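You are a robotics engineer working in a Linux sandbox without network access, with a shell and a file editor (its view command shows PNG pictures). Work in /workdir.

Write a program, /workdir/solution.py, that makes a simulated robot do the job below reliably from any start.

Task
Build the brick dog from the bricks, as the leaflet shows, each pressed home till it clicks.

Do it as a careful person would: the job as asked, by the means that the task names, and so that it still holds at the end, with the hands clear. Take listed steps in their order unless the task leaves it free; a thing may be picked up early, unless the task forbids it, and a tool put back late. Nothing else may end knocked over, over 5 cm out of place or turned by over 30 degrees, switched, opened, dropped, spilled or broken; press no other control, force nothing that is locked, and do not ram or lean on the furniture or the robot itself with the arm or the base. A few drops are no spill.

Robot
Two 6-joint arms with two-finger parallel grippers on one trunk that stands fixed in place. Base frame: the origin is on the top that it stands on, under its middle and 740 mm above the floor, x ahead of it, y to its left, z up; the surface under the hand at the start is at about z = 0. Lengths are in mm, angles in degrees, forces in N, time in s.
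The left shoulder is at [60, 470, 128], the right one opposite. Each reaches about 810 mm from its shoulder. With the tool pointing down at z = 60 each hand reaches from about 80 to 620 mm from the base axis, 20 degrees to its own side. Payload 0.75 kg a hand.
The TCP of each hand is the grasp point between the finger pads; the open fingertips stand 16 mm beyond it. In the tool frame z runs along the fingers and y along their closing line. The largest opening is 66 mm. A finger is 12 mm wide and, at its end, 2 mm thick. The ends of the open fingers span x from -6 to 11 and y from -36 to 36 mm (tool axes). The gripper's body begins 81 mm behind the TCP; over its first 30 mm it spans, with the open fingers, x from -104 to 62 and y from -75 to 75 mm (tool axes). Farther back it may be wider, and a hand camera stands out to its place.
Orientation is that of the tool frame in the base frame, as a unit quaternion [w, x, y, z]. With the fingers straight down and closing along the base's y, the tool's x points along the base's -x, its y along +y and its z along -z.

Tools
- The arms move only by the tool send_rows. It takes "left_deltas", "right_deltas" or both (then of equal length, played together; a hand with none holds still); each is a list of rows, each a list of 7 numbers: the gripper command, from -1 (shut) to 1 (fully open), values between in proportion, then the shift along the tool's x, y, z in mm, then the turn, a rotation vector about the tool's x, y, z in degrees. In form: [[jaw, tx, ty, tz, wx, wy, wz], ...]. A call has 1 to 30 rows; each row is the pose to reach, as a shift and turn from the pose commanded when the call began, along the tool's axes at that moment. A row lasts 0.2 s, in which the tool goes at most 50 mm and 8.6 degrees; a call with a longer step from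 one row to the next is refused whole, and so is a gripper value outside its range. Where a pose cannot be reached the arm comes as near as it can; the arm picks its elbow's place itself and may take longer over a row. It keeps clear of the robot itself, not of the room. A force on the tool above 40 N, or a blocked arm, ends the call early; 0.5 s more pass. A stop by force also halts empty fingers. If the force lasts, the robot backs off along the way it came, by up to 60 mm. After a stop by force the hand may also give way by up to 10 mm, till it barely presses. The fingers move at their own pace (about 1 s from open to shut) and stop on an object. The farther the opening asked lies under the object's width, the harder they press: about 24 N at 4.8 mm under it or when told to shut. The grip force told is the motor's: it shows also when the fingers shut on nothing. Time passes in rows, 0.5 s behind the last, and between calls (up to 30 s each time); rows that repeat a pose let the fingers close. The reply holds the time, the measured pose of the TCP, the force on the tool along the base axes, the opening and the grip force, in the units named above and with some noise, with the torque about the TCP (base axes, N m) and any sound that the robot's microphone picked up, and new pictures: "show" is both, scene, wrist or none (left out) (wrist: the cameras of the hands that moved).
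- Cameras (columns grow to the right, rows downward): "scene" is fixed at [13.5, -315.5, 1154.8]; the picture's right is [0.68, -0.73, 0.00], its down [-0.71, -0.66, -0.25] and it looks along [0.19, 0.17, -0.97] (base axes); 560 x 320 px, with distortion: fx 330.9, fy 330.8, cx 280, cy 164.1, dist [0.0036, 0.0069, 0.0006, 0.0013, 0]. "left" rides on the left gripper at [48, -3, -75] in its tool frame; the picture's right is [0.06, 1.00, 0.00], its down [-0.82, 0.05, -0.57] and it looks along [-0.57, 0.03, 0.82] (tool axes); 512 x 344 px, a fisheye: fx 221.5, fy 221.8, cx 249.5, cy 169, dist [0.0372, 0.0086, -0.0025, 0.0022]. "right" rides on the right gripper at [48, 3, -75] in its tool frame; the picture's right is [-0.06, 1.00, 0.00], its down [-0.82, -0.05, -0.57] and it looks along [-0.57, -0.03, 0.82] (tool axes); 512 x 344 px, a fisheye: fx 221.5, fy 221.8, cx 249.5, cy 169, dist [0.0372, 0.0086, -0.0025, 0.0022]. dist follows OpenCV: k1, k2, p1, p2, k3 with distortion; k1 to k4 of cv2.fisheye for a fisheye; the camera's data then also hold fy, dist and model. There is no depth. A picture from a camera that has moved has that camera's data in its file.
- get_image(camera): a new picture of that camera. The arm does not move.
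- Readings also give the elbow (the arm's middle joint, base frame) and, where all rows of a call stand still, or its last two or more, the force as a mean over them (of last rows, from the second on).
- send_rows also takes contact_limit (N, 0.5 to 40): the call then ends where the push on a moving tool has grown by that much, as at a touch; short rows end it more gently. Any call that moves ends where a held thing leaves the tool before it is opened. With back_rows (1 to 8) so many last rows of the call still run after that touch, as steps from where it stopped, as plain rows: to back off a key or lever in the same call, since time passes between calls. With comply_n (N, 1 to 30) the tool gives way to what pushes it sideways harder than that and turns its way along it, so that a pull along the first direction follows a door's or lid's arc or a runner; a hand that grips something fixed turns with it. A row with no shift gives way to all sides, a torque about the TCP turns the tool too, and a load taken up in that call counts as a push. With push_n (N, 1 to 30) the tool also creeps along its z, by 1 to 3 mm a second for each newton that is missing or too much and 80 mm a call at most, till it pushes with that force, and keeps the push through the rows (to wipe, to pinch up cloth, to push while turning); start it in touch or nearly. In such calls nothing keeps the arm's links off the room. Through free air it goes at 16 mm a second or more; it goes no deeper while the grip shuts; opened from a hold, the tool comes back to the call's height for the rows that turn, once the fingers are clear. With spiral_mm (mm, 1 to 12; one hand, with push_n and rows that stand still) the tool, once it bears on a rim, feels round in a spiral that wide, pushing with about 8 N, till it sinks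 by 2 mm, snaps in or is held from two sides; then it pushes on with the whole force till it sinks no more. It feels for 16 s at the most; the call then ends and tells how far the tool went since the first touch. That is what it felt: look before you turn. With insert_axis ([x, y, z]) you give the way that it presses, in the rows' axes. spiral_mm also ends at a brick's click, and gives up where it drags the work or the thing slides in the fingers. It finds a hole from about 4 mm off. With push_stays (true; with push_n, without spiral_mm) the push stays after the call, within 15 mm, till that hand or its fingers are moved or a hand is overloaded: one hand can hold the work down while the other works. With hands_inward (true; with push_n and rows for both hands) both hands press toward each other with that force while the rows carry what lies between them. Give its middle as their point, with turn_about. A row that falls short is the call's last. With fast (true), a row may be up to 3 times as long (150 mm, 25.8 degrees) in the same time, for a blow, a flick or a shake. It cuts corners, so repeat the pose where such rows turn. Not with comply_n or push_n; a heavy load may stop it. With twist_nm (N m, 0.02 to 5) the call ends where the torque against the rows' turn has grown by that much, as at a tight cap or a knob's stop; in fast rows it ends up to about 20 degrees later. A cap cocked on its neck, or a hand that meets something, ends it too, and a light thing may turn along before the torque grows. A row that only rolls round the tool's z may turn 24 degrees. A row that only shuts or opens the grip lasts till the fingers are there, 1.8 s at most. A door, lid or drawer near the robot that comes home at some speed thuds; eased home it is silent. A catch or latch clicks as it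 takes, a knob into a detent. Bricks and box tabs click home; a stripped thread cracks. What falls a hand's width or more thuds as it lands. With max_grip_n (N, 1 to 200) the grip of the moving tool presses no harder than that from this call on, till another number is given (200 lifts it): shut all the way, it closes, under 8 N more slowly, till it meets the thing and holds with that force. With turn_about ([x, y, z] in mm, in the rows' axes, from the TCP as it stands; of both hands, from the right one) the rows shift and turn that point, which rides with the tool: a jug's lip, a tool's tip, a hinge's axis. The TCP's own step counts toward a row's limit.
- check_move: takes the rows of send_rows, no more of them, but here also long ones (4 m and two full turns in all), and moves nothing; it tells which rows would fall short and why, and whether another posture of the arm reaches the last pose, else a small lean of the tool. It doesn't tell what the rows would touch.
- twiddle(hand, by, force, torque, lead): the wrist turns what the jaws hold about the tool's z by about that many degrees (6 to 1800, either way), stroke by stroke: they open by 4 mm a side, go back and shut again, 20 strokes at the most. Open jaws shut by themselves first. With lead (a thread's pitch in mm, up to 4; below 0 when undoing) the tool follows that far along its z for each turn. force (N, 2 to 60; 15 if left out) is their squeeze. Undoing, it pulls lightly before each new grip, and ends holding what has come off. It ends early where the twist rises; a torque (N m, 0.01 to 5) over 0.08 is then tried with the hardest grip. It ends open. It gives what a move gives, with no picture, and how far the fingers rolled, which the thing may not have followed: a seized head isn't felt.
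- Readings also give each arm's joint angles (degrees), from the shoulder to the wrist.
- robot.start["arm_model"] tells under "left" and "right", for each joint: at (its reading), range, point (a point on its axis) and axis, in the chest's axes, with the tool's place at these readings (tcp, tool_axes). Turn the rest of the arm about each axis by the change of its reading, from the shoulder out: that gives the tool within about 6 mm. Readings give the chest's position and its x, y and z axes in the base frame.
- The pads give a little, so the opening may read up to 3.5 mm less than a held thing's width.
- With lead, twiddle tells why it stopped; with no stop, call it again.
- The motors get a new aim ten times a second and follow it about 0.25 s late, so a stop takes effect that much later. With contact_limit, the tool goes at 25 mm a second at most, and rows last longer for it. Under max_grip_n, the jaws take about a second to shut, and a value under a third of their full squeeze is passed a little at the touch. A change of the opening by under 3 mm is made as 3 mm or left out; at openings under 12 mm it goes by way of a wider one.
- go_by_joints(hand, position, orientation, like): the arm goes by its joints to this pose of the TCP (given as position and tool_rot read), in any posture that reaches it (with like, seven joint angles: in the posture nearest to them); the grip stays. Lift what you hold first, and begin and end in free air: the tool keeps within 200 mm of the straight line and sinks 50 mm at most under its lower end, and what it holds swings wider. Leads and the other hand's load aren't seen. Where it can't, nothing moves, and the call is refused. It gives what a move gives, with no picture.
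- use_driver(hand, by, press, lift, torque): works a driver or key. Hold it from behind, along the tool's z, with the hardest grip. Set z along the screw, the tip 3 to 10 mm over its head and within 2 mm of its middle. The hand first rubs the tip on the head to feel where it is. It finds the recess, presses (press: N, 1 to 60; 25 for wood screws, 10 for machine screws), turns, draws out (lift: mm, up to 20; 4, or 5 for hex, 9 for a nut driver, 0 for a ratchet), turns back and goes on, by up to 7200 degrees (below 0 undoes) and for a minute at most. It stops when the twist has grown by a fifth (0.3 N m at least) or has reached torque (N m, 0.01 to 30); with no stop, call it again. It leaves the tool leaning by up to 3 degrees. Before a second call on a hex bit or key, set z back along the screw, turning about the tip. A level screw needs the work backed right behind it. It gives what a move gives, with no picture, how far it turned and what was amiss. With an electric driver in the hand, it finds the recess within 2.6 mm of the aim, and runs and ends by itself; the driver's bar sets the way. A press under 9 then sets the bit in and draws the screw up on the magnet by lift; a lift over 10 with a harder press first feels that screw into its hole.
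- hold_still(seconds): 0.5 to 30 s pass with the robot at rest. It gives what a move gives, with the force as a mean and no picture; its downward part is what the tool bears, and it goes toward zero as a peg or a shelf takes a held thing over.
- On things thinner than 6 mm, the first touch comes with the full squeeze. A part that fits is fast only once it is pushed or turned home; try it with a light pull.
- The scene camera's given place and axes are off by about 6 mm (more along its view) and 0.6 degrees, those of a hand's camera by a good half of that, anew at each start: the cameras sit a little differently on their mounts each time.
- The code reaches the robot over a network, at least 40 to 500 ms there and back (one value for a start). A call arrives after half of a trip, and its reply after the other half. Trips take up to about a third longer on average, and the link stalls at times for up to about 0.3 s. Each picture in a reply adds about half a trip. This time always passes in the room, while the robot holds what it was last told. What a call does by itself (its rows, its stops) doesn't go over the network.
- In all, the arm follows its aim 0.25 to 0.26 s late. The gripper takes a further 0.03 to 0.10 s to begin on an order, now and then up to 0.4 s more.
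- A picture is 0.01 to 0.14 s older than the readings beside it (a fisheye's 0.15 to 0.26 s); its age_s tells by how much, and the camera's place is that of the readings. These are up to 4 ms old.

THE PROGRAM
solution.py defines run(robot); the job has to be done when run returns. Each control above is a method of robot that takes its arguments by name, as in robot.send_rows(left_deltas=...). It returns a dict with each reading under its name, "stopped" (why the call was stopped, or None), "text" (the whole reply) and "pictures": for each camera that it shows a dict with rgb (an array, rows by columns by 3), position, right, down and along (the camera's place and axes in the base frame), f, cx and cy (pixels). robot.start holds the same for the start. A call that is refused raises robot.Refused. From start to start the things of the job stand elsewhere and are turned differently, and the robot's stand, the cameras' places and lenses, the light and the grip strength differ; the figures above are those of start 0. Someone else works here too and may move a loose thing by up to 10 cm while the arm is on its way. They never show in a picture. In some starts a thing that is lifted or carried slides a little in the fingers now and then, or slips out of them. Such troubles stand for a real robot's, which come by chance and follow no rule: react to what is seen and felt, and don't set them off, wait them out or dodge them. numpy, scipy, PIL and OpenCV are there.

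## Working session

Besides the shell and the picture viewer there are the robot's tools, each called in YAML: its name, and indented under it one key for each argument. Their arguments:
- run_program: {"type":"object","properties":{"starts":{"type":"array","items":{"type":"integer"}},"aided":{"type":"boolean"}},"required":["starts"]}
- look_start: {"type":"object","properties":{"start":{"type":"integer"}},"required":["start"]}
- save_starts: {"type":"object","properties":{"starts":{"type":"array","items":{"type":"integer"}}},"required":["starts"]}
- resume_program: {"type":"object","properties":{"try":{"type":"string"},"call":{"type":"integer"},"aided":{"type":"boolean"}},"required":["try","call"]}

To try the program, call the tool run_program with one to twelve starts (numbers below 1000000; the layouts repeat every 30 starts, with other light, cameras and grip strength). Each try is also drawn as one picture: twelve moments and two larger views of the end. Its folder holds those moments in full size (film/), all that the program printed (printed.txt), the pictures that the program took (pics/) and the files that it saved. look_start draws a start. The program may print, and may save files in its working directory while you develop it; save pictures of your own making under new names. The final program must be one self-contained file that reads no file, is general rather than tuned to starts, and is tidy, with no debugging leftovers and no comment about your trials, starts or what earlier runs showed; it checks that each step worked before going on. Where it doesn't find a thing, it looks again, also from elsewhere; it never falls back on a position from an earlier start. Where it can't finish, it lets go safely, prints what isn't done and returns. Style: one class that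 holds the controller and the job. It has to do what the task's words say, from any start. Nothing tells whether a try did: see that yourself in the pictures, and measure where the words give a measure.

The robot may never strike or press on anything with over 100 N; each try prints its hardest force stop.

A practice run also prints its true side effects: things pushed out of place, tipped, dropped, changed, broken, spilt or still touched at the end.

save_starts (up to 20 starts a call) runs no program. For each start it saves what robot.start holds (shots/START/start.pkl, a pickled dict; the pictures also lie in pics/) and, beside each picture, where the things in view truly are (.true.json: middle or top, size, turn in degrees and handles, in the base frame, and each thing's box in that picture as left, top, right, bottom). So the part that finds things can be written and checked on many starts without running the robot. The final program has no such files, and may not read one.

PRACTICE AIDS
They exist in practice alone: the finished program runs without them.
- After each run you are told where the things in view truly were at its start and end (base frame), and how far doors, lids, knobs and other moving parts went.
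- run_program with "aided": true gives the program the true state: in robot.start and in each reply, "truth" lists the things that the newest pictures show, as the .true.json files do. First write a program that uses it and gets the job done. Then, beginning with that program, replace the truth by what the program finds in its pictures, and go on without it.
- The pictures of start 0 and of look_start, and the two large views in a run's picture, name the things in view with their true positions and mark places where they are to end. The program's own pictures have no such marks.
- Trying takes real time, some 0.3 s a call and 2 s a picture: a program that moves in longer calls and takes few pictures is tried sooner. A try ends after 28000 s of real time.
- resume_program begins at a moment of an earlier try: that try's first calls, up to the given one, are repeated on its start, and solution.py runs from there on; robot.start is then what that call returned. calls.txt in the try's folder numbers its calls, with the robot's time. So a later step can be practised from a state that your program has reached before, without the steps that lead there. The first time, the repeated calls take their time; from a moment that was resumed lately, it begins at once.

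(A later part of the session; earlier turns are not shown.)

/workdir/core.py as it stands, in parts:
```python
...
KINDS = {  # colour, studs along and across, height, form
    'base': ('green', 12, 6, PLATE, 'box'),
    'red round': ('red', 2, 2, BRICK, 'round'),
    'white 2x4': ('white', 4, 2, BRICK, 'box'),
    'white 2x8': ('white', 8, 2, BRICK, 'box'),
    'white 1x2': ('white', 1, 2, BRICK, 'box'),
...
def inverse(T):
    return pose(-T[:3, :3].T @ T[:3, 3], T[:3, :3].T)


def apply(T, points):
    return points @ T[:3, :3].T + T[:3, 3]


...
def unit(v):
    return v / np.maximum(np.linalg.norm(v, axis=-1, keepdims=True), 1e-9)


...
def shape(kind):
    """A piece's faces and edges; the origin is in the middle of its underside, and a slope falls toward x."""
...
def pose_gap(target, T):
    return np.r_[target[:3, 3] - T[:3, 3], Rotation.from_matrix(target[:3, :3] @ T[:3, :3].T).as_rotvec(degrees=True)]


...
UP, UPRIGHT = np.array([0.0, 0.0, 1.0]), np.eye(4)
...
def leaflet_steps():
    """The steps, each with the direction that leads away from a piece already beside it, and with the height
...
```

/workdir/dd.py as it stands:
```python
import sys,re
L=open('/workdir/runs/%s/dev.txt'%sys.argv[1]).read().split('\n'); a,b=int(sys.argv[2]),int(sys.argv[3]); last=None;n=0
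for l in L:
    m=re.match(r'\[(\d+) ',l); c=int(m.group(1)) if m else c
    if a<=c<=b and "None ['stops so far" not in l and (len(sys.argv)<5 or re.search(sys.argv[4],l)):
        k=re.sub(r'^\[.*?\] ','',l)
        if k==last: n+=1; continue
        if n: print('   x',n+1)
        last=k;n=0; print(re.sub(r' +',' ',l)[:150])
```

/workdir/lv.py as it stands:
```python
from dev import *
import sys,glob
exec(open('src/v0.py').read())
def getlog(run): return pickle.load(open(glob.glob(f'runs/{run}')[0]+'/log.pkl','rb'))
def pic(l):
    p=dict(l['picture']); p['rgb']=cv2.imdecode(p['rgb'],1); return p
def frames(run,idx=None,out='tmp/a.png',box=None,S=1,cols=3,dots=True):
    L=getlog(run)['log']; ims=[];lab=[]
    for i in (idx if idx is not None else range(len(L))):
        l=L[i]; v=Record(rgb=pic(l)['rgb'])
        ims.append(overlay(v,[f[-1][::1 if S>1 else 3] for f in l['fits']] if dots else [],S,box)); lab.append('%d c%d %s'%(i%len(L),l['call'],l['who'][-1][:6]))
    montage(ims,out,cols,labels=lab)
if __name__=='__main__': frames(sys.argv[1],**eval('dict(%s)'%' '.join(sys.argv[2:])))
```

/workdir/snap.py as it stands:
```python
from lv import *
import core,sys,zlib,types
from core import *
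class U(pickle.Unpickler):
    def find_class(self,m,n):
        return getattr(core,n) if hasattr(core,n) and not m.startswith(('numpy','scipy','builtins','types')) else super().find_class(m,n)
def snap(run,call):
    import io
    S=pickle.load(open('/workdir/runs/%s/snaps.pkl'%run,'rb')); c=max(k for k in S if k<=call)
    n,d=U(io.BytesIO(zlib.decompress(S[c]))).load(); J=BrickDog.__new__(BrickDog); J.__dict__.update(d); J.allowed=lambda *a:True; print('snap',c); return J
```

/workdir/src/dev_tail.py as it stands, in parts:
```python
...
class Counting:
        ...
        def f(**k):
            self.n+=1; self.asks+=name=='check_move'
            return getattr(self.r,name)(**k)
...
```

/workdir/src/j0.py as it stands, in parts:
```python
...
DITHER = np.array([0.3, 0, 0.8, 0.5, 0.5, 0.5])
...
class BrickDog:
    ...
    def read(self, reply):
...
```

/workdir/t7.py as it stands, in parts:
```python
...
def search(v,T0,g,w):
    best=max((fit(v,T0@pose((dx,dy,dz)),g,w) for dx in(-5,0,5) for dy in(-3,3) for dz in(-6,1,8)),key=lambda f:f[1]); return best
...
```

```bash
cd /workdir && export OMP_NUM_THREADS=1 OPENBLAS_NUM_THREADS=1 && sed -n 200,385p src/v0.py | cut -c1-200
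```

```text
        hollow += [(p + [(i - nx / 2) * PITCH, 0, 0], t) for i in range(1, nx) for p, t, _ in tubes]
    rings = [ring(STUD_RADIUS, STUD_HEIGHT, 12), ring(STUD_BORE, STUD_HEIGHT, 10), ring(STUD_RADIUS, 0, 12)]
    knobs = [(p + stud, t) for stud in studs for p, t, _ in rings]
    return Record(kind=kind, colour=colour, form=form, height=height, half=np.array([a, b]), studs=studs, corners=corners,
                  planes=np.array(planes, float), edges=joined(edges), knobs=joined(knobs), hollow=joined(hollow))

def behind_solid(planes, points, eye, margin=0.15):
    at_point = points @ planes[:, :3].T - planes[:, 3] + margin
    at_eye = planes[:, :3] @ eye - planes[:, 3] + margin
    slope = at_eye - at_point
    s = -at_point / np.where(np.abs(slope) < 1e-9, 1e-9, slope)
    enter = np.where(slope < 0, s, 0).max(1)
    leave = np.where(slope >= 0, s, 1).min(1)
    return np.maximum(enter, 0) < np.minimum(leave, 1)

def behind_studs(studs, points, eye):
    ray = eye - points
    rise = np.maximum(ray[:, 2], 1e-6)
    low = np.maximum((studs[0, 2] - points[:, 2]) / rise, 0)
    high = (studs[0, 2] + STUD_HEIGHT - 0.1 - points[:, 2]) / rise
    hidden = np.zeros(len(points), bool)
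    i = np.flatnonzero(high > low)
    to_stud = studs[None, :, :2] - points[i, None, :2]
    d = ray[i, None, :2]
    s = np.clip((to_stud * d).sum(2) / ((d * d).sum(2) + 1e-9), low[i, None], high[i, None])
    hidden[i] = (((to_stud - s[..., None] * d) ** 2).sum(2) < (STUD_RADIUS - 0.1) ** 2).any(1)
    return hidden

def visible_edges(view, T, parts, covers=(), details=True):
    """parts, covers: (shape, pose in the model's frame); T: model to camera."""
    eye = inverse(T)[:3, 3]
    curves = []
    for s, place in parts:
        e = apply(inverse(place), eye)
        own = [s.edges] + [s.knobs if unit(e)[2] > -0.3 else s.hollow] * details
        for sign in (-1, 1) if s.form == 'round' else ():
            angle = np.arctan2(e[1], e[0]) + sign * np.arccos(min(1, s.half[0] / (np.hypot(*e[:2]) + 1e-9)))
            x, y = s.half[0] * np.cos(angle), s.half[0] * np.sin(angle)
            own.append(line((x, y, 0), (x, y, s.height)))
        curves += [(apply(place, p), t @ place[:3, :3].T) for p, t in own]
    points, tangents = joined(curves)
    keep = np.flatnonzero(sample(view.usable, project(view, apply(T, points)), cv2.INTER_NEAREST) > 0)
    for s, place in list(parts)[::-1] + list(covers):
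        back = inverse(place)
        p, e = apply(back, points[keep]), apply(back, eye)
        hidden = behind_solid(s.planes, p, e)
        if len(s.studs):
            hidden |= behind_studs(s.studs, p, e)
        keep = keep[~hidden]
    return Record(points=points[keep], tangents=tangents[keep])

def linearise(view, T, edges):
    p = apply(T, edges.points)
    uv = project(view, p)
    J = np.stack([(project(view, p + 0.01 * T[:3, k]) - uv) / 0.01 for k in range(3)], -1)
    t = unit(np.einsum('nij,nj->ni', J, edges.tangents))
    normal = np.c_[-t[:, 1], t[:, 0]]
    row = np.einsum('ni,nij->nj', normal, J)
    return uv, normal, np.c_[row, np.cross(edges.points, row) * np.pi / 180]

def edge_strength(view, uv, normal):
    gx, gy = sample(view.gx, uv), sample(view.gy, uv)
    across = ((gx * normal[..., :1] + gy * normal[..., 1:]) ** 2).sum(-1)
    total = (gx * gx + gy * gy).sum(-1) + 1e-6
    return np.sqrt(across) * across / total

def nearest_edges(view, uv, normal, reach):
    s = np.arange(-reach - 1, reach + 1.01, 0.5)
    g = edge_strength(view, uv[:, None] + s[:, None] * normal[:, None], normal[:, None])
    mid = g[:, 1:-1]
    peak = (mid >= g[:, :-2]) & (mid > g[:, 2:])
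    merit = peak * mid / (mid + 8) * np.exp(-0.5 * (s[1:-1] / (0.7 * reach)) ** 2)
    i, k = np.arange(len(uv)), merit.argmax(1)
    a, b, c = g[i, k], g[i, k + 1], g[i, k + 2]
    offset = s[k + 1] + 0.5 * np.clip((a - c) / (2 * np.minimum(a - 2 * b + c, -1e-6)), -0.5, 0.5)
    return offset, (merit[i, k] > 0) * b * b / (b * b + 25)

def fit_edges(view, T, parts, covers, spread, reaches=(4, 4, 3, 3, 2, 2, 1.5, 1.5, 1.5)):
    """Fits the model to the picture's edges. 'free' and H give the fit without the prior, for the filter."""
    start, stiffness = T, np.diag(1 / np.array(spread, float) ** 2)
    edges = visible_edges(view, T, parts, covers)
    if len(edges.points) < 20:
        return Record(T=T, match=0.0, count=0, uv=np.zeros((0, 2)), merit=np.zeros(0))
    for reach in reaches:
        uv, normal, A = linearise(view, T, edges)
        offset, trust = nearest_edges(view, uv, normal, reach)
        step, H = solve_step(A, offset, trust, stiffness, to_twist(inverse(start) @ T), reach)
        T = T @ from_twist(step)
    merit = trust * np.exp(-0.5 * ((offset - A @ step) / 0.5) ** 2)
    H = H - stiffness + np.eye(6) / 15 ** 2
    free = T @ from_twist(np.linalg.solve(H, stiffness @ to_twist(inverse(start) @ T)))
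    return Record(T=T, free=free, H=H, match=float(merit.mean()), count=len(merit), uv=uv, merit=merit)

def first_colour(parts, eye, directions):
    nearest, colour = np.full(len(directions), np.inf), np.zeros(len(directions), int)
    for s, place in parts:
        back = inverse(place)
        at_eye = s.planes[:, :3] @ apply(back, eye) - s.planes[:, 3]
        slope = directions @ back[:3, :3].T @ s.planes[:, :3].T
        reach = -at_eye / np.where(np.abs(slope) < 1e-9, 1e-9, slope)
        enter, leave = np.where(slope < 0, reach, 0).max(1), np.where(slope >= 0, reach, np.inf).min(1)
        hit = (enter < leave) & (enter < nearest)
        nearest[hit], colour[hit] = enter[hit], CHANNEL.get(s.colour, -1)
    return colour

def colour_borders(view, T, parts, covers=()):
    edges = visible_edges(view, T, parts, covers, details=False)
    eye = inverse(T)[:3, 3]
    side = unit(np.cross(edges.points - eye, edges.tangents)) * 0.8
    plus, minus = (first_colour(list(parts) + list(covers), eye, edges.points + s - eye) for s in (side, -side))
    keep = (plus != minus) & (plus >= 0) & (minus >= 0)
    return Record(points=edges.points[keep], tangents=edges.tangents[keep], plus=plus[keep], minus=minus[keep])

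def nearest_borders(view, uv, normal, borders, reach):
    width = 6
    s = np.arange(-reach - width, reach + width + 1.0)
    path = uv[:, None] + s[:, None] * normal[:, None]
    rows = np.arange(len(uv))
    chances = np.stack([sample(c, path) for c in view.colour]) * sample(view.usable, path, cv2.INTER_NEAREST)
    ahead, behind = chances[borders.plus, rows], chances[borders.minus, rows]
    total = np.cumsum(np.c_[np.zeros(len(uv)), ahead - behind], 1)
    k = np.arange(width, len(s) - width + 1)
    merit = np.minimum(total[:, k + width] - total[:, k], total[:, k - width] - total[:, k]) / width
    place = s[k] - 0.5
    best = (merit * np.exp(-0.5 * (place / (1.2 * reach)) ** 2)).argmax(1)
    return place[best], np.clip(merit[rows, best], 0, 1)

def solve_step(A, offset, trust, stiffness, drift, reach):
    step = np.zeros(6)
    for scale in (reach, reach / 2, reach / 3):
        w = trust / (1 + ((offset - A @ step) / scale) ** 2) ** 2
        H = A.T @ (A * w[:, None]) + stiffness
        step = np.linalg.solve(H, A.T @ (w * offset) - stiffness @ drift)
    return step, H

def fit_borders(view, T, parts, covers=(), spread=(10, 10, 5, 2, 2, 5), reaches=(30, 20, 12, 8, 5, 5)):
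    start, stiffness = T, np.diag(1 / np.array(spread, float) ** 2)
    for index, reach in enumerate(reaches):
        if index % 2 == 0:
            borders = colour_borders(view, T, parts, covers)
        if len(borders.points) < 8:
            return Record(T=T, match=0.0)
        uv, normal, A = linearise(view, T, borders)
        offset, trust = nearest_borders(view, uv, normal, borders, reach)
        step, _ = solve_step(A, offset, trust / reach, stiffness, to_twist(inverse(start) @ T), reach)
        T = T @ from_twist(step)
    return Record(T=T, match=float(np.mean(trust * np.exp(-0.5 * ((offset - A @ step) / 2) ** 2))))

TIP_FRONT, TIP_BACK, TIP_OUTER = (8.0, -0.07, 16.0), (-1.8, -0.07, 16.0), (8.0, 1.6, 16.0)
ROOT_BACK, ROOT_OUTER = (-27.7, 7.1, -55.0), (18.0, 24.3, -35.0)
FINGER_HULLS = (
    [(8.6, 0.1, 16.6), (-2.6, 0.1, 16.6), (8.6, 2.3, 16.6), (-2.6, 2.3, 16.6), (-29, 6.5, -55), (23, 3, -48), (21, 31, -48), (-29, 40, -55)],
    [(x, y, z) for x, z in ((17, -27), (31, -34), (40, -60), (-30, -60)) for y in (4, 90)],
)

@lru_cache(None)
def finger_shapes():
    shapes = []
    for corners in FINGER_HULLS:
        for side in (-1, 1):
            faces = np.unique(ConvexHull(np.array(corners, float) * [1, side, 1]).equations.round(5), axis=0)
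            shapes.append((Record(planes=faces * [1, 1, 1, -1], studs=(), colour='finger'), side))
    return shapes

def finger_covers(tool, width):
    return [(s, tool @ pose((0, side * width / 2, 0))) for s, side in finger_shapes()]

def fit_fingers(view, T, width):
    lines = [line(TIP_FRONT, TIP_BACK, 0.4)]
    for tip, root in ((TIP_BACK, ROOT_BACK), (TIP_OUTER, ROOT_OUTER)):
        lines.append(line(tip, np.add(tip, 0.8 * np.subtract(root, tip))))
    points, tangents = joined(lines)
    points = points + [0, width / 2, 0]
    edges = Record(points=np.vstack([points, points * [1, -1, 1]]), tangents=np.vstack([tangents, tangents * [1, -1, 1]]))
    stiffness, fits = np.diag(1 / np.array([8, 8, 8, 0.3, 0.3, 0.3]) ** 2), []
    for shift in [(x, y, z) for x in (-5, 0, 5) for y in (-3, 3) for z in (-7, 0, 7)]:
        guess = T @ pose(shift)
        for reach in (10, 10, 8, 6, 4, 3, 2, 2, 1.5):
            uv, normal, A = linearise(view, guess, edges)
            offset, trust = nearest_edges(view, uv, normal, reach)
            step, _ = solve_step(A, offset, trust, stiffness, to_twist(inverse(T) @ guess), reach)
            guess = guess @ from_twist(step)
        fits.append(Record(T=guess, match=float(np.mean(trust * np.exp(-0.5 * ((offset - A @ step) / 0.5) ** 2)))))
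    return max(fits, key=lambda f: f.match)
```

```bash
cd /workdir && export OMP_NUM_THREADS=1 OPENBLAS_NUM_THREADS=1 && cat > t44.py <<'E'
from snap import *
import glob
np.set_printoptions(suppress=True,precision=1,linewidth=200)
R=[]
for r in sorted(glob.glob('runs/039_*')+glob.glob('runs/04*_*')):
    run=r.split('/')[1]
    try: L=getlog(run)['log']
    except Exception: continue
    D=open(r+'/dev.txt').read().split('\n')
    first={}; cur=None
    for i,l in enumerate(L):
        if not l['held']: cur=None; continue
        if cur is None: cur=l['grip'].copy(); firstfit=None
        h=[f for f in l['fits'] if f[0]=='held']
        if not h: continue
        s=shape(l['held']); c0=apply(cur,UP*s.height/2); c=(l['mount']@h[-1][3])[:3,3]
        if firstfit is None: firstfit=c
        ray=c0-l['mount'][:3,3]; ray[1]=0; ray=unit(ray); perp=np.cross(ray,[0,1,0])
        first[l['call']]=(l['held'],(c-c0)@ray,(c-c0)@perp,(l['tool'][:3,:3]@ray)[2],(l['tool'][:3,:3]@perp)[2],(firstfit-c0)@ray,(firstfit-c0)@perp,i)
    for i,l in enumerate(D):
        m=re.search(r'\[(\d+) .*lying aside ([\d.]+) above ([-\d.]+)',l)
        if not m or int(m[1]) not in first: continue
        nxt=([x for x in D[i+1:i+4] if ' reply' not in x]+[''])[0]
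        if 'press' in nxt and 'TOP' not in nxt and 'click' in nxt and 'pop' not in nxt:
            d=[float(x) for x in re.findall(r'/(-?[\d.]+)',nxt)]
            k,dr,dp,rz,pz,fr,fp,idx=first[int(m[1])]
            R.append((k,run,int(m[1]),float(m[2]),float(m[3]),d[-1],dr,dp,rz,pz,fr,fp,idx))
pickle.dump(R,open('tmp/r44.pkl','wb'))
for k in KINDS:
    A=np.array([r[3:] for r in R if r[0]==k])
    if len(A):
        e=A[:,1]-A[:,2]; e2=e-A[:,3]*A[:,5]; e3=e-.5*A[:,3]*A[:,5]
        print('%-13s n %3d  vision-sunk %.2f sd %.2f | prior ray %.2f sd %.2f | half sd %.2f| ray %.2f sd %.2f perp %.2f sd %.2f'%(k,len(A),e.mean(),e.std(),e2.mean(),e2.std(),e3.std(),A[:,3].mean(),A[:,3].std(),A[:,4].mean(),A[:,4].std()))
for r in R:
    if r[0]=='black slope': print(r[1],r[2],np.array(r[3:12]),r[12])
E
python t44.py
```

```text
red round     n  23  vision-sunk -0.65 sd 0.73 | prior ray -1.01 sd 0.68 | half sd 0.64| ray -0.40 sd 0.66 perp 0.13 sd 0.35
white 2x4     n  75  vision-sunk 0.12 sd 0.56 | prior ray 0.04 sd 0.95 | half sd 0.68| ray -0.09 sd 0.86 perp -0.01 sd 0.59
white 2x8     n  26  vision-sunk 0.36 sd 0.70 | prior ray 0.28 sd 0.80 | half sd 0.70| ray -0.09 sd 0.57 perp 0.16 sd 0.59
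white 1x2     n  22  vision-sunk -0.09 sd 0.48 | prior ray -0.37 sd 0.87 | half sd 0.59| ray -0.35 sd 0.86 perp 0.05 sd 0.59
orange 2x2    n 105  vision-sunk -0.11 sd 0.56 | prior ray -0.48 sd 1.04 | half sd 0.67| ray -0.42 sd 1.09 perp 0.02 sd 0.67
orange 2x3    n  27  vision-sunk -0.12 sd 0.36 | prior ray -0.69 sd 0.49 | half sd 0.36| ray -0.71 sd 0.65 perp 0.17 sd 0.51
orange 2x4    n  25  vision-sunk 0.18 sd 0.82 | prior ray -0.25 sd 0.88 | half sd 0.82| ray -0.48 sd 0.48 perp 0.18 sd 0.46
orange slope  n  26  vision-sunk 0.10 sd 0.59 | prior ray -0.66 sd 0.55 | half sd 0.51| ray -0.87 sd 0.57 perp 0.31 sd 0.50
black 2x3     n  27  vision-sunk -0.14 sd 0.41 | prior ray -0.32 sd 0.83 | half sd 0.54| ray -0.22 sd 0.84 perp 0.03 sd 0.50
black round   n  21  vision-sunk -1.70 sd 0.67 | prior ray -0.83 sd 1.02 | half sd 0.72| ray 0.95 sd 1.05 perp -0.10 sd 0.47
black slope   n  31  vision-sunk -0.44 sd 0.50 | prior ray -0.54 sd 0.81 | half sd 0.56| ray -0.11 sd 0.83 perp 0.29 sd 0.51
blue plate    n  25  vision-sunk -0.55 sd 0.53 | prior ray -0.33 sd 0.48 | half sd 0.46| ray 0.24 sd 0.46 perp -0.02 sd 0.35
039_start31 484 [ 0.6  5.1  5.8 -0.4  0.5 -0.8  0.5 -0.3  0.3] 171
039_start42 1037 [ 0.2  2.9  2.9  0.5 -0.  -0.9  0.4  0.9 -0.1] 281
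039_start42 1063 [ 0.8  3.7  3.8 -0.   1.1 -1.   0.3  0.   1. ] 289
039_start46 610 [ 0.9  2.3  3.4 -0.5  0.5 -0.8  0.6 -0.7  0.5] 204
039_start46 665 [ 0.7  4.4  5.1 -0.5  0.8 -0.9  0.4 -0.3  0.8] 223
039_start54 556 [ 0.3  4.7  4.2 -0.4  0.3 -0.9  0.4  0.4  0.2] 199
039_start54 584 [ 0.7  3.6  4.  -0.5  0.1 -0.9  0.4 -0.6  0. ] 207
039_start56 965 [ 0.3  2.7  3.1 -0.8 -0.  -0.9  0.4 -0.5 -0. ] 316
039_start56 1007 [ 0.6  3.7  4.9 -0.9  0.1 -0.9  0.4 -0.6  0.1] 329
039_start57 599 [ 0.7  2.1  2.4 -0.5  0.1 -0.9  0.5 -0.5  0.1] 203
039_start59 619 [ 0.3  3.   3.2 -0.9  1.1 -0.9  0.4 -0.2  1.3] 201
039_start74 668 [ 0.9  4.9  5.6 -0.1  0.2 -0.9  0.4  0.2  0.1] 197
039_start80 727 [ 0.3  4.7  5.5 -0.7 -0.  -0.9  0.4 -0.8 -0. ] 232
040_start13 733 [ 0.6  0.5  1.4 -0.3  0.4 -0.8  0.6 -0.2  0.4] 263
040_start13 800 [ 0.3  2.2  3.1  1.1  0.5 -1.  -0.   0.9  0.4] 292
040_start3 893 [ 0.3  5.   4.3  0.4  0.5 -0.9  0.5  0.7  0.7] 298
040_start3 928 [ 0.   4.5  5.6 -0.2  0.6 -0.7  0.7 -0.4  0.6] 308
040_start5 827 [ 0.8  3.6  4.2  0.3  0.  -0.9  0.5 -0.2  0.1] 299
040_start5 853 [ 0.5  3.8  3.8 -0.4  0.5 -0.8  0.6 -0.   0.4] 307
040_start9 887 [ 0.9  4.4  4.2  0.3  0.2 -0.9  0.5 -0.2  0.2] 286
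040_start9 929 [ 0.6  5.2  6.4 -0.2  0.3 -0.9  0.5 -0.6  0.3] 299
041_start60 548 [ 0.7  3.9  4.2 -0.7  0.8 -0.8  0.5 -0.2  0.6] 181
041_start62 613 [ 1.1  1.6  2.2  0.4  0.1 -0.8  0.6  0.2  0.1] 198
041_start64 1174 [ 0.6  4.7  5.6 -0.7  0.7 -0.9  0.5 -1.3  0.7] 271
041_start66 738 [ 0.4  4.7  4.9 -0.  -0.  -0.9  0.4 -0.2  0.1] 263
041_start68 637 [ 0.5  4.2  5.1  1.6  0.5 -0.9  0.5  1.1  0.6] 210
041_start77 1085 [ 0.6  4.8  5.6  2.8 -1.9 -0.9  0.5 -0.5  0.3] 344
041_start79 642 [ 0.5  4.6  4.1 -1.8  0.6 -1.   0.3 -1.6  0. ] 214
041_start83 608 [ 0.3  3.8  3.6  0.2  0.5 -0.9  0.5 -0.1  0.4] 214
041_start88 612 [ 1.4  3.6  4.3  0.4  0.3 -0.9  0.4  0.5  0.3] 199
041_start88 654 [ 0.4  3.3  3.5 -0.6 -0.2 -0.9  0.4 -0.6 -0.1] 212
```

```bash
cd /workdir && export OMP_NUM_THREADS=1 OPENBLAS_NUM_THREADS=1 && python dd.py 041_start77 0 3000 "" | awk '/DONE 15/{f=1} f' | cut -c1-150 | grep -v "lying" | head -40; cat > t45.py <<'E'
from snap import *
np.set_printoptions(suppress=True,precision=1,linewidth=200)
run=sys.argv[1]; a,b=int(sys.argv[2]),int(sys.argv[3])
for l in getlog(run)['landings']:
    if a<=l['call']<=b and 'shift' in l:
        J=l['J']; rise=np.eye(6)[1]/J[2,1]
        print(l['call'],l['hand'],'goal',l['goal'],'shift',l['shift'],'above %.1f'%l['above'],'kin',pose_gap(l['tool'],l['target'])[:3],'J2',J[:3,1])
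        out=[]
        for q,c,F in l['qs']:
            h=J[2]@(q-l['goal']); m=q-l['goal']-h*rise; out.append('%s h%.1f F%.0f'%(J[:2]@m,h,F))
        print('    ',' '.join(out))
E
python t45.py 041_start77 0 3000 | tail -70 | head -24 | cut -c1-330
```

```text
[692 1449] DONE 15 orange 2x2 pushes 0 pops 0 asks 124
[692 1449] plan black slope [327.63 57.75 51.73] right cost 0.6/0.4 (0, 0, -8, 0) 
[700 1474] settle False 4 [ 0.2 0.9 2.77 0.26 -0.11 0.1 ] [1.2, 3.9, -1.4] [-0.17, 0.21, -0.05] [ 0.04 -0.94 -1.32 -0.07 0.37 -0.11]
[756 1637] SETBACK the black slope does not find its studs
[757 1639] put down black slope 
[762 1652] at [ 379.9 -207.07 56.93]
[762 1652] plan black slope [ 388.32 -201.48 29.68] right cost 0.0/0.0 (0, 0, 0, 0) 
[802 1768] dog moved [ 245.72 -201.5 448.88] [ 240.45 -201.54 449.37]
[821 1822] SETBACK the black slope does not find its studs
[822 1825] put down black slope 
[827 1838] at [ 342.59 -185.32 58.87]
[827 1838] plan black slope [ 348.39 -181.44 29.92] right cost 0.0/0.0 (0, 0, 0, 0) 
[883 1998] SETBACK the black slope does not find its studs
[884 2001] put down black slope 
[889 2015] at [ 304.54 -147.67 60.35]
[889 2015] plan black slope [ 309.05 -141.26 59.89] right cost 0.0/0.0 (0, 0, 0, 0) 
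[926 2121] dog moved [ 180.36 -208.5 453.3 ] [ 175.17 -209.52 453.51]
[944 2174] dog moved [ 167.58 -211.07 453.78] [ 162.54 -211.95 94.11]
[945 2176] SETBACK the black slope does not find its studs
[946 2178] put down black slope 
[951 2192] at [ 285.74 -206.87 58.43]
[951 2192] plan black slope [ 289.21 -202.16 60.06] right cost 0.4/0.4 (0, 0, 8, 0) 
[958 2210] put down black slope 
[963 2223] at [ 283.53 -204.88 58.55]
[963 2223] plan black slope [ 288.24 -201.46 29.96] right cost 0.0/0.0 (0, 0, 0, 0) 
[1007 2343] SETBACK the black slope does not find its studs
[1008 2345] put down black slope 
[1013 2358] at [ 264.02 -208.59 58.54]
[1013 2358] plan black slope [ 268.42 -202.32 59.88] right cost 0.5/0.4 (0, 0, 8, 0) 
[1056 2450] reply ['heard: pop, click']
[1057 2452] press 0/0.1 3/0.3 2/0.9 7/1.7 6/1.7 12/2.0 16/2.0 19/2.0 20/2.0 24/2.1 20/2.4 25/2.4 25/2.4 25/2.5 22/6.8 pop, click -1/6.8
[1060 2461] TOP PRESS 15 standing [-0.39 -0.44 1.51 2.3 -0.42 0.17]
[1069 2481] press 9/0.3 14/0.4 click 4/0.4
[1070 2483] DONE 16 black slope pushes 1 pops 1 asks 124
[1070 2483] plan black slope [219.83 88.21 -73.03] right cost 0.8/0.4 (180, 0, -8, 0) 
[1078 2507] grip 0.45 156 [-0.25 0.11 4.11 0.35 -4. -0.48]
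[1079 2510] grip 0.44 162 [-0.21 -0.21 0.44 -0. -0.61 0. ]
[1081 2516] grip 0.48 163 [ 0.42 -0.06 -0.15 0.13 1.46 0.26]
[1085 2528] grip 0.45 161 [ 0.13 0.06 -0.39 0.16 0.14 0.06]
[1093 2536] press 1/0.5 -1/1.7 3/1.7 6/2.3 7/4.1 7/5.2 11/5.6 click -0/5.6
788 right goal [ 52.6   2.3 101.6  -1.5  77.5  55.2] shift [2.7 0.1] above 5.2 kin [-0.5 -0.2  1. ] J2 [ 0.3  0.4 -6.2]
     [ 0.2 -1.3] h-0.2 F2 [-0.3 -0.1] h1.1 F1 [-0.5 -0.1] h1.0 F-1
794 right goal [ 53.3   1.7 102.3  -1.7  77.3  55.6] shift [ 2.8 -0.1] above 5.0 kin [ 0.2 -0.5  0.8] J2 [ 0.3  0.4 -6.2]
     [ 0.7 -1.2] h-0.2 F-1 [-0.7  0. ] h0.6 F2 [ 0.4 -0.4] h0.8 F0 [ 0.2 -0.5] h0.8 F-1 [ 0.2 -0.5] h0.8 F2
802 right goal [ 54.    1.2 102.9  -1.9  77.2  56.2] shift [3.3 0.5] above 5.9 kin [-0.   0.1  1.9] J2 [ 0.3  0.4 -6.2]
     [ 0.3 -0.6] h1.0 F1 [ 0.  -1.6] h-0.2 F1 [-0.5 -0.9] h0.2 F-2 [0.5 0.4] h1.8 F1 [-0.3 -0.8] h1.4 F-1 [0.1 0.3] h2.2 F3 [0.  0.2] h1.9 F3
807 right goal [ 54.5   0.6 103.6  -1.8  77.1  56.2] shift [ 3.1 -0.7] above 4.3 kin [-0.1 -0.  -0.1] J2 [ 0.3  0.4 -6.1]
     [ 0.2 -0.7] h-0.5 F2 [ 0.  -1.1] h-0.6 F-3 [-0.2 -0.2] h0.0 F-2 [-0. -0.] h-0.1 F-0
812 right goal [ 55.1   0.4 103.9  -1.7  77.2  56.5] shift [ 3.5 -0.1] above 6.6 kin [-0.  -0.1  2.2] J2 [ 0.3  0.4 -6.1]
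     [ 0.5 -1.4] h1.0 F-0 [-0.6 -0.3] h1.0 F-1 [-0.1 -0.4] h2.2 F-2 [0.  0.1] h2.1 F3
820 right goal [ 55.8  -0.  104.4  -1.7  77.   56.8] shift [2.8 0.8] above 5.7 kin [-0.4 -0.1  1.3] J2 [ 0.3  0.4 -6. ]
     [ 0.1 -0.8] h1.2 F1 [-0.3 -1.6] h0.3 F1 [ 0.6 -0.1] h2.1 F-0 [-0.   0.6] h2.8 F2 [ 0.8 -0.4] h2.0 F1 [-0.1 -0.1] h2.4 F0 [-0.4 -0. ] h1.3 F1
840 right goal [ 56.4  -0.8 105.3  -1.8  76.7  56.8] shift [ 1.2 -0.8] above 4.3 kin [-0.7 -0.8  0.6] J2 [ 0.3  0.4 -6. ]
     [-0.1 -0.1] h0.5 F0 [-0.7 -0.8] h0.6 F-1
847 right goal [ 56.9  -1.1 105.5  -1.8  76.7  57. ] shift [3.5 1. ] above 5.8 kin [-0.2  0.1  1.2] J2 [ 0.3  0.4 -5.9]
     [ 0.4 -0.6] h0.5 F2 [-0.2 -1.4] h0.1 F-1 [ 0.3 -1. ] h1.5 F-3 [-0.6  1. ] h2.4 F2 [0.1 0.4] h1.2 F-0 [-0.1  0.2] h1.2 F0
852 right goal [ 57.5  -1.7 106.3  -1.8  76.5  57.4] shift [3.  0.8] above 6.2 kin [-0.4 -0.3  1.9] J2 [ 0.3  0.4 -5.9]
     [ 0.8 -0.5] h0.8 F-1 [-1.4 -0.4] h0.7 F-1 [-0.2  0.1] h1.9 F1 [-0.3 -0.1] h1.9 F1
859 right goal [ 58.   -2.1 106.7  -1.8  76.6  57.7] shift [ 2.2 -0. ] above 5.9 kin [-0.6 -0.4  1.7] J2 [ 0.2  0.4 -5.8]
     [-0.6 -0.6] h1.1 F-0 [-0.3 -0.9] h-0.2 F-0 [1.2 0.5] h1.8 F1 [ 1.1 -0.7] h1.7 F-1 [-0.1  0. ] h1.7 F-0 [-0.5 -0.3] h1.7 F0
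863 right goal [ 58.7  -2.5 107.1  -1.9  76.7  58.2] shift [2.7 0.7] above 5.0 kin [ 0.  -0.2  0.9] J2 [ 0.2  0.4 -5.8]
     [-0.1 -0.9] h-0.4 F1 [-0.  -0.4] h1.0 F-1 [ 0.1 -0.1] h0.9 F2
871 right goal [ 59.2  -3.3 108.   -1.9  76.3  58.4] shift [3.1 0.3] above 6.3 kin [ 0.2 -0.1  1.6] J2 [ 0.2  0.4 -5.7]
     [ 0.4 -0.6] h0.3 F2 [-0.9 -0.3] h0.2 F1 [ 0.5 -1.2] h1.0 F0 [-0.2  0.7] h2.1 F2 [ 0.2 -0.7] h1.6 F-1 [0.4 0.3] h1.9 F-0 [0.3 0. ] h1.6 F3
```

```bash
cd /workdir && export OMP_NUM_THREADS=1 OPENBLAS_NUM_THREADS=1 && cat > t46.py <<'E'
from snap import *
import glob
np.set_printoptions(suppress=True,precision=2,linewidth=200)
R=[]
for r in sorted(glob.glob('runs/%s_*'%sys.argv[1])):
    run=r.split('/')[1]; G=getlog(run); kinds={l['call']:l['held'] for l in G['log']}
    prev=None
    for l in G['landings']:
        if 'shift' not in l: continue
        J=l['J']; H=[J[2]@(q-l['goal']) for q,c,F in l['qs']]
        p=apply(inverse(l['seen']),l['target'][:3,3]); moved=apply(l['after'],p)-l['target'][:3,3]
        kin=pose_gap(l['target'],l['tool'])[:3]; q=l['qs'][-2][0]; rise=np.eye(6)[1]/J[2,1]; hov=J[:2]@(q-l['goal']-H[-2]*rise)
        fin=J[:2]@(l['qs'][-1][0]-l['goal']-H[-1]*rise)
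        R.append(Record(run=run,call=l['call'],kind=kinds[l['call']],H=H,moved=moved,kin=kin,hov=hov,fin=fin,aside=l['aside'],above=l['above'],lever=-J[2,1]*57.3,shift=l['shift']))
pickle.dump(R,open('tmp/r46.pkl','wb'))
print(len(R),'landings; tries',np.mean([len(r.H)-1 for r in R]))
for name,sel in (('body',lambda r:r.kind!='black slope'),('ears',lambda r:r.kind=='black slope')):
    print(name)
    for a,b in zip((-9,0,.5,1,1.5,2,2.5,3),(0,.5,1,1.5,2,2.5,3,9)):
        S=[r for r in R if sel(r) and a<=min(r.H[:-1])<b]
        if S: print('  min hover %.1f..%.1f n %3d moved %.2f aside med %.2f <0.8: %.2f  hovmiss %.2f slip in descent %.2f lever %.0f final h %.1f'%(a,b,len(S),np.median([np.linalg.norm(r.moved[:2]) for r in S]),np.median([r.aside for r in S]),np.mean([r.aside<.8 for r in S]),np.median([np.linalg.norm(r.hov) for r in S]),np.median([np.linalg.norm(r.fin-r.hov) for r in S]),np.mean([r.lever for r in S]),np.median([r.H[-1] for r in S])))
for k in KINDS:
    S=[r for r in R if r.kind==k]
    if S: print('%-13s n %3d moved %.2f aside %.2f'%(k,len(S),np.median([np.linalg.norm(r.moved[:2]) for r in S]),np.median([r.aside for r in S])))
for run in sorted({r.run for r in R}):
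    S=[r for r in R if r.run==run]; print(run,len(S),'hover %.1f sd %.1f'%(np.mean([h for r in S for h in r.H[:-1]]),np.std([h for r in S for h in r.H[:-1]])),'lever %.0f'%np.mean([r.lever for r in S]),'moved %.2f'%np.median([np.linalg.norm(r.moved[:2]) for r in S]),'tries %.1f'%np.mean([len(r.H)-1 for r in S]))
E
python t46.py 041
```

```text
383 landings; tries 3.441253263707572
body
  min hover -9.0..0.0 n  43 moved 1.19 aside med 0.95 <0.8: 0.37  hovmiss 0.38 slip in descent 0.35 lever 446 final h -0.3
  min hover 0.0..0.5 n  14 moved 0.46 aside med 1.07 <0.8: 0.29  hovmiss 0.33 slip in descent 0.39 lever 415 final h 0.5
  min hover 0.5..1.0 n  38 moved 0.33 aside med 0.68 <0.8: 0.53  hovmiss 0.38 slip in descent 0.44 lever 417 final h 0.6
  min hover 1.0..1.5 n  32 moved 0.38 aside med 0.64 <0.8: 0.62  hovmiss 0.34 slip in descent 0.53 lever 394 final h 0.7
  min hover 1.5..2.0 n  39 moved 0.25 aside med 0.62 <0.8: 0.62  hovmiss 0.39 slip in descent 0.47 lever 391 final h 0.4
  min hover 2.0..2.5 n  49 moved 0.37 aside med 0.56 <0.8: 0.69  hovmiss 0.36 slip in descent 0.47 lever 381 final h 0.0
  min hover 2.5..3.0 n  51 moved 0.31 aside med 0.62 <0.8: 0.67  hovmiss 0.34 slip in descent 0.48 lever 371 final h -0.2
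  min hover 3.0..9.0 n  50 moved 0.41 aside med 0.65 <0.8: 0.58  hovmiss 0.29 slip in descent 0.45 lever 380 final h -0.2
ears
  min hover -9.0..0.0 n  17 moved 3.59 aside med 2.23 <0.8: 0.12  hovmiss 0.35 slip in descent 0.21 lever 381 final h -0.1
  min hover 0.0..0.5 n  21 moved 3.69 aside med 2.65 <0.8: 0.10  hovmiss 0.37 slip in descent 0.30 lever 343 final h 0.9
  min hover 0.5..1.0 n  11 moved 2.65 aside med 2.02 <0.8: 0.09  hovmiss 0.31 slip in descent 0.56 lever 344 final h 1.3
  min hover 1.0..1.5 n   7 moved 2.73 aside med 2.21 <0.8: 0.00  hovmiss 0.38 slip in descent 0.47 lever 314 final h 1.2
  min hover 1.5..2.0 n   3 moved 2.23 aside med 0.85 <0.8: 0.33  hovmiss 0.43 slip in descent 0.57 lever 340 final h 0.3
  min hover 2.0..2.5 n   3 moved 1.84 aside med 1.13 <0.8: 0.33  hovmiss 0.43 slip in descent 0.37 lever 303 final h 1.4
  min hover 3.0..9.0 n   5 moved 1.26 aside med 0.61 <0.8: 0.80  hovmiss 0.31 slip in descent 0.87 lever 378 final h -0.3
red round     n  18 moved 0.29 aside 0.76
white 2x4     n  65 moved 0.41 aside 0.76
white 2x8     n  22 moved 0.32 aside 0.83
white 1x2     n  27 moved 0.34 aside 0.62
orange 2x2    n  89 moved 0.37 aside 0.66
orange 2x3    n  21 moved 0.32 aside 0.64
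orange 2x4    n  20 moved 0.28 aside 0.74
orange slope  n  14 moved 0.26 aside 0.45
black 2x3     n  15 moved 0.65 aside 0.61
black round   n  12 moved 2.39 aside 1.14
black slope   n  67 moved 2.73 aside 2.02
blue plate    n  13 moved 0.42 aside 0.69
041_start60 21 hover 2.5 sd 1.5 lever 356 moved 0.31 tries 3.1
041_start62 26 hover 2.8 sd 1.6 lever 433 moved 0.52 tries 3.5
041_start64 43 hover 1.6 sd 1.0 lever 299 moved 0.31 tries 2.8
041_start66 38 hover 1.6 sd 1.7 lever 418 moved 0.39 tries 3.1
041_start67 33 hover 2.4 sd 2.5 lever 474 moved 0.50 tries 4.5
041_start68 25 hover 2.0 sd 1.6 lever 346 moved 0.37 tries 3.2
041_start70 21 hover 2.1 sd 1.1 lever 437 moved 0.30 tries 4.0
041_start71 16 hover 2.8 sd 1.2 lever 412 moved 0.46 tries 3.9
041_start77 70 hover 2.2 sd 1.7 lever 341 moved 2.69 tries 3.7
041_start79 27 hover 2.8 sd 0.9 lever 333 moved 0.32 tries 2.4
041_start83 33 hover 1.7 sd 1.5 lever 474 moved 0.39 tries 3.4
041_start88 30 hover 2.5 sd 1.4 lever 425 moved 0.40 tries 3.8
```

```bash
cd /workdir && export OMP_NUM_THREADS=1 OPENBLAS_NUM_THREADS=1 && cat > t47.py <<'E'
from snap import *
import glob
np.set_printoptions(suppress=True,precision=1,linewidth=200)
ST=leaflet_steps(); print([(s.number,s.kind,s.away) for s in ST if s.away.any()])
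R=[]
for r in sorted(glob.glob('runs/%s_*'%sys.argv[1])):
    run=r.split('/')[1]; G=getlog(run); parts={l['call']:l['dog'] and l['dog'][1] for l in G['log']}
    for l in G['landings']:
        if 'shift' not in l: continue
        st=ST[parts[l['call']]-1]
        if not st.away.any(): continue
        a=l['seen'][:2,:2]@st.away; J=l['J']; H=[J[2]@(q-l['goal']) for q,c,F in l['qs']]; rise=np.eye(6)[1]/J[2,1]
        p=apply(inverse(l['seen']),l['target'][:3,3]); moved=apply(l['after'],p)-l['target'][:3,3]
        miss=[a@J[:2]@(q-l['goal']-h*rise) for (q,c,F),h in zip(l['qs'],H)]
        R.append((abs(a@J[:2]@DITHER),run,l['call'],st.number,moved[:2]@a,l['shift']@a,np.cross(np.r_[a,0],np.r_[l['shift'],0])[2],np.array(miss),np.array(H),a@J[:2]*DITHER))
seen={}
for r in sorted(R,key=lambda r:r[0]):
    seen[r[1],r[3]]=seen.get((r[1],r[3]),0)+1
    if seen[r[1],r[3]]<=2: print('A %.1f'%r[0],r[1][4:],r[2],'step',r[3],'moved %.1f gap %.1f along %.1f'%r[4:7],'miss',r[7].min().round(1),r[7][-1].round(1),'H %.1f'%r[8][:-1].min(),r[9])
E
python t47.py 041 | cut -c1-170
```

```text
[(7, 'black 2x3', array([-1.,  0.])), (8, 'orange 2x2', array([-1.,  0.])), (14, 'black round', array([1., 0.])), (16, 'black slope', array([ 0., -1.])), (17, 'black slop
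A 0.3 start67 667 step 17 moved -1.8 gap 0.7 along -1.4 miss -0.2 -0.2 H -2.5 [ 2.   0.  -1.9  1.4 -1.1  0. ]
A 0.4 start64 1174 step 17 moved -1.3 gap 0.5 along -0.1 miss -0.3 -0.3 H 0.4 [ 1.4  0.  -1.7  1.5 -0.8 -0. ]
A 0.6 start67 631 step 16 moved -2.1 gap 1.1 along 0.2 miss -0.5 -0.5 H 3.2 [-1.9 -0.   1.8 -1.5  0.9  0. ]
A 1.3 start60 230 step 7 moved 0.3 gap -0.9 along -0.0 miss -0.1 -0.1 H 2.0 [-1.2  0.   2.9 -1.1  0.8  0. ]
A 1.6 start64 1124 step 16 moved -1.3 gap 0.7 along 0.4 miss -0.1 -0.1 H 0.7 [-1.4 -0.   1.  -1.6  0.5 -0. ]
A 1.6 start62 514 step 14 moved -1.5 gap 1.1 along -0.1 miss -0.1 -0.1 H 3.9 [-1.3 -0.   2.  -0.7  1.6 -0. ]
A 1.7 start83 539 step 14 moved -1.9 gap 1.1 along 0.0 miss -0.0 0.1 H -2.9 [ 1.4  0.  -2.7  1.  -1.4  0. ]
A 1.8 start66 319 step 8 moved -0.5 gap -0.7 along -0.3 miss -0.7 -0.7 H 2.7 [-1.4  0.   3.2 -1.2  1.1  0. ]
A 1.8 start83 319 step 8 moved -0.5 gap -0.2 along -0.0 miss -0.2 0.0 H 2.4 [-1.4  0.   3.2 -1.2  1.2 -0. ]
A 1.9 start66 599 step 14 moved -1.2 gap 0.9 along 0.0 miss 0.3 0.4 H -2.5 [ 1.4  0.  -2.8  1.  -1.4 -0. ]
A 1.9 start88 338 step 8 moved -0.6 gap -0.6 along 0.2 miss -0.6 -0.6 H 2.7 [-1.4  0.   3.2 -1.1  1.2  0. ]
A 2.0 start83 292 step 7 moved -1.1 gap 0.2 along 0.3 miss -1.0 -0.1 H 1.6 [-1.4  0.   3.2 -1.1  1.3 -0. ]
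A 2.2 start88 518 step 14 moved -2.3 gap 1.1 along 0.0 miss -0.7 -0.7 H -2.4 [ 1.4  0.  -3.   0.9 -1.5 -0. ]
A 2.2 start60 266 step 8 moved -0.4 gap -0.4 along 0.1 miss -0.4 -0.4 H 2.4 [-1.2  0.   3.3 -1.1  1.2  0. ]
A 2.2 start66 297 step 7 moved -0.8 gap 0.0 along -0.0 miss -0.5 -0.5 H 0.8 [-1.4  0.   3.3 -1.1  1.3  0. ]
A 2.3 start88 309 step 7 moved -0.3 gap -0.1 along -0.1 miss -0.1 0.2 H 2.1 [-1.4  0.   3.4 -1.   1.4  0. ]
A 2.4 start70 340 step 8 moved 0.0 gap -0.4 along 0.1 miss 0.2 0.2 H 2.0 [-1.4  0.   3.4 -1.   1.3 -0. ]
A 2.4 start60 474 step 14 moved -2.7 gap 1.6 along 0.4 miss -0.5 -0.5 H -1.3 [ 1.2 -0.  -3.1  0.8 -1.4 -0. ]
A 2.6 start70 315 step 7 moved -0.5 gap -0.5 along 0.2 miss -0.3 -0.3 H 1.4 [-1.4  0.   3.3 -0.8  1.4 -0. ]
A 2.7 start77 441 step 8 moved -1.9 gap 1.2 along -0.5 miss -1.1 -0.0 H 3.2 [-1.1  0.   3.6 -1.   1.3  0. ]
A 2.8 start77 448 step 8 moved -1.1 gap -0.4 along 0.5 miss -0.8 -0.8 H 3.1 [-1.1  0.   3.6 -1.   1.3  0. ]
A 2.9 start77 648 step 14 moved -2.3 gap 1.2 along -1.2 miss -0.9 -0.5 H -0.7 [ 1.1  0.  -3.4  0.8 -1.5 -0. ]
A 2.9 start77 654 step 14 moved -2.3 gap 1.0 along 0.0 miss -0.3 -0.3 H -2.3 [ 1.1  0.  -3.4  0.8 -1.5 -0. ]
A 3.1 start77 386 step 7 moved -1.4 gap 0.2 along 0.7 miss -0.7 -0.4 H 2.4 [-1.1  0.   3.7 -0.9  1.4  0. ]
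A 3.1 start77 396 step 7 moved -1.1 gap 0.0 along 0.1 miss -0.2 -0.2 H 2.8 [-1.1  0.   3.7 -0.9  1.4  0. ]
A 3.2 start71 320 step 8 moved -0.8 gap 0.1 along -1.4 miss -0.1 -0.1 H 3.6 [ 2.  -0.  -0.3  1.6 -0.1 -0. ]
A 3.2 start71 327 step 8 moved -1.4 gap 0.2 along -0.7 miss -0.5 -0.5 H -0.0 [ 2.  -0.  -0.3  1.6 -0.1 -0. ]
A 3.3 start79 547 step 14 moved -0.0 gap -0.4 along -0.9 miss -0.8 0.3 H 2.8 [ 1.7 -0.   0.   1.6  0.  -0. ]
A 3.4 start68 637 step 17 moved -1.2 gap 0.3 along 0.3 miss -0.3 -0.3 H 2.3 [-0.8 -0.   3.4 -0.8  1.5  0. ]
A 3.7 start68 575 step 16 moved -1.0 gap 0.8 along 1.2 miss -0.7 0.2 H -1.1 [ 0.8  0.  -3.5  0.7 -1.6 -0. ]
A 3.9 start71 293 step 7 moved -0.5 gap -0.5 along -0.2 miss -0.4 -0.4 H 3.3 [2.  0.  0.2 1.6 0.1 0. ]
A 4.1 start77 1085 step 17 moved 0.1 gap -0.5 along 0.3 miss -0.0 -0.0 H 1.8 [ 1.4 -0.   0.8  1.6  0.3  0. ]
A 4.2 start62 332 step 8 moved -0.7 gap -0.8 along 0.1 miss -0.9 -0.9 H 1.6 [-0.8  0.   4.2 -0.7  1.6  0. ]
A 4.3 start62 273 step 7 moved -1.4 gap 0.5 along 0.6 miss -0.9 -0.3 H 2.3 [-0.8  0.   4.2 -0.6  1.6  0. ]
A 4.3 start62 291 step 7 moved -0.5 gap -0.6 along 0.1 miss -0.4 -0.4 H 3.3 [-0.8  0.   4.2 -0.6  1.6  0. ]
A 4.4 start68 275 step 8 moved 0.1 gap -0.7 along 1.1 miss 0.0 0.0 H 3.7 [ 1.6  0.   0.9  1.5  0.3 -0. ]
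A 4.4 start68 284 step 8 moved -0.0 gap -0.8 along 1.2 miss -0.4 -0.4 H 3.2 [ 1.6  0.   0.9  1.5  0.3 -0. ]
A 4.5 start79 274 step 7 moved -0.4 gap 0.2 along -0.0 miss 0.3 0.3 H -0.7 [-1.7 -0.  -1.  -1.5 -0.4  0. ]
A 4.6 start79 262 step 7 moved -0.7 gap 0.3 along 0.5 miss 0.0 0.0 H 3.2 [-1.7 -0.  -1.  -1.5 -0.4  0. ]
A 5.0 start68 237 step 7 moved -0.8 gap -0.6 along -0.1 miss -0.9 -0.9 H 2.3 [ 1.6  0.   1.4  1.5  0.5 -0. ]
A 5.2 start79 323 step 8 moved -1.7 gap 0.7 along -0.0 miss -0.6 -0.4 H 1.7 [-1.7 -0.  -1.5 -1.5 -0.6  0. ]
A 5.2 start79 311 step 8 moved -0.8 gap -0.1 along 0.4 miss 0.2 0.2 H 2.8 [-1.7 -0.  -1.5 -1.5 -0.6  0. ]
A 5.3 start79 603 step 16 moved -1.9 gap 1.3 along -1.1 miss 0.1 0.1 H -1.0 [ 0.1  0.  -3.8  0.1 -1.7  0. ]
A 5.3 start62 571 step 16 moved -1.0 gap -0.1 along -0.6 miss -0.6 -0.6 H 3.0 [ 1.9 -0.   1.2  1.6  0.6  0. ]
A 5.4 start79 642 step 17 moved -1.0 gap -0.5 along 0.1 miss -0.3 -0.3 H 3.4 [-0.1 -0.   3.9 -0.1  1.7 -0. ]
A 5.4 start77 1006 step 16 moved -2.5 gap 1.8 along 1.3 miss -0.0 -0.0 H 1.0 [-1.3  0.  -1.7 -1.5 -0.8 -0. ]
A 5.4 start77 1002 step 16 moved -2.0 gap 1.6 along 0.5 miss -0.4 -0.4 H 1.2 [-1.3  0.  -1.8 -1.5 -0.8 -0. ]
A 5.5 start62 613 step 17 moved -2.4 gap 1.1 along -0.2 miss 0.0 0.0 H -2.7 [-1.9  0.  -1.4 -1.6 -0.6 -0. ]
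A 5.6 start62 607 step 17 moved -2.4 gap 1.9 along -1.8 miss 0.0 0.0 H 0.5 [-1.9  0.  -1.4 -1.6 -0.6 -0. ]
A 5.9 start68 502 step 14 moved -2.0 gap 0.9 along -0.2 miss 0.3 0.3 H -1.3 [-1.6 -0.  -2.  -1.5 -0.8  0. ]
A 5.9 start68 496 step 14 moved -3.1 gap 2.2 along -2.0 miss -0.6 -0.3 H -0.6 [-1.6 -0.  -2.  -1.5 -0.9  0. ]
A 6.2 start60 591 step 17 moved -1.1 gap 0.5 along -0.2 miss 0.1 0.1 H 3.3 [ 1.4 -0.   2.4  1.3  1.1  0. ]
A 6.2 start88 654 step 17 moved -1.1 gap 0.0 along 0.4 miss -0.6 -0.6 H 3.2 [ 1.8 -0.   1.9  1.4  1.   0. ]
A 6.3 start83 669 step 17 moved -2.0 gap 0.7 along 0.3 miss -0.5 -0.5 H 1.7 [ 1.9 -0.   1.9  1.4  1.  -0. ]
A 6.3 start83 663 step 17 moved -1.2 gap 0.6 along 0.5 miss 0.1 0.1 H 1.0 [ 1.9 -0.   1.9  1.4  1.  -0. ]
A 6.3 start66 738 step 17 moved -0.7 gap 0.1 along 0.4 miss -0.4 -0.1 H 0.5 [ 1.8 -0.   2.1  1.4  1.1  0. ]
A 6.3 start88 612 step 16 moved -2.0 gap 1.2 along 0.6 miss -0.3 -0.3 H -0.6 [-1.8  0.  -2.1 -1.4 -1.1  0. ]
A 6.4 start66 689 step 16 moved -1.4 gap 0.9 along -0.2 miss -0.1 -0.1 H -3.9 [-1.8  0.  -2.1 -1.3 -1.1 -0. ]
A 6.5 start83 608 step 16 moved -0.0 gap -0.3 along 0.2 miss -0.1 0.2 H -1.5 [-1.9  0.  -2.1 -1.3 -1.2  0. ]
A 6.5 start67 541 step 14 moved -4.0 gap 3.1 along 0.5 miss -0.5 -0.1 H -3.9 [-1.4  0.  -2.7 -1.  -1.5  0. ]
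A 6.6 start67 326 step 8 moved -0.5 gap -0.8 along -0.4 miss -0.4 -0.4 H 2.7 [ 1.4  0.   3.1  1.1  1.  -0. ]
A 6.6 start60 548 step 16 moved -0.4 gap 0.3 along 0.5 miss -0.2 0.5 H -1.5 [-1.4  0.  -2.7 -1.1 -1.3  0. ]
A 6.7 start64 959 step 14 moved -2.7 gap 1.9 along -0.3 miss -0.1 -0.1 H -1.3 [-0.6  0.  -3.9 -0.6 -1.6 -0. ]
A 7.1 start64 536 step 8 moved -0.6 gap -0.5 along -0.2 miss -0.4 -0.4 H 1.4 [0.6 0.  4.2 0.7 1.5 0. ]
A 7.1 start67 291 step 7 moved -0.5 gap -0.3 along 0.4 miss -0.3 -0.3 H 2.6 [ 1.4  0.   3.4  1.   1.4 -0. ]
A 7.2 start64 503 step 7 moved -0.1 gap -0.5 along 0.3 miss 0.1 0.1 H 1.3 [0.6 0.  4.3 0.7 1.6 0. ]
```

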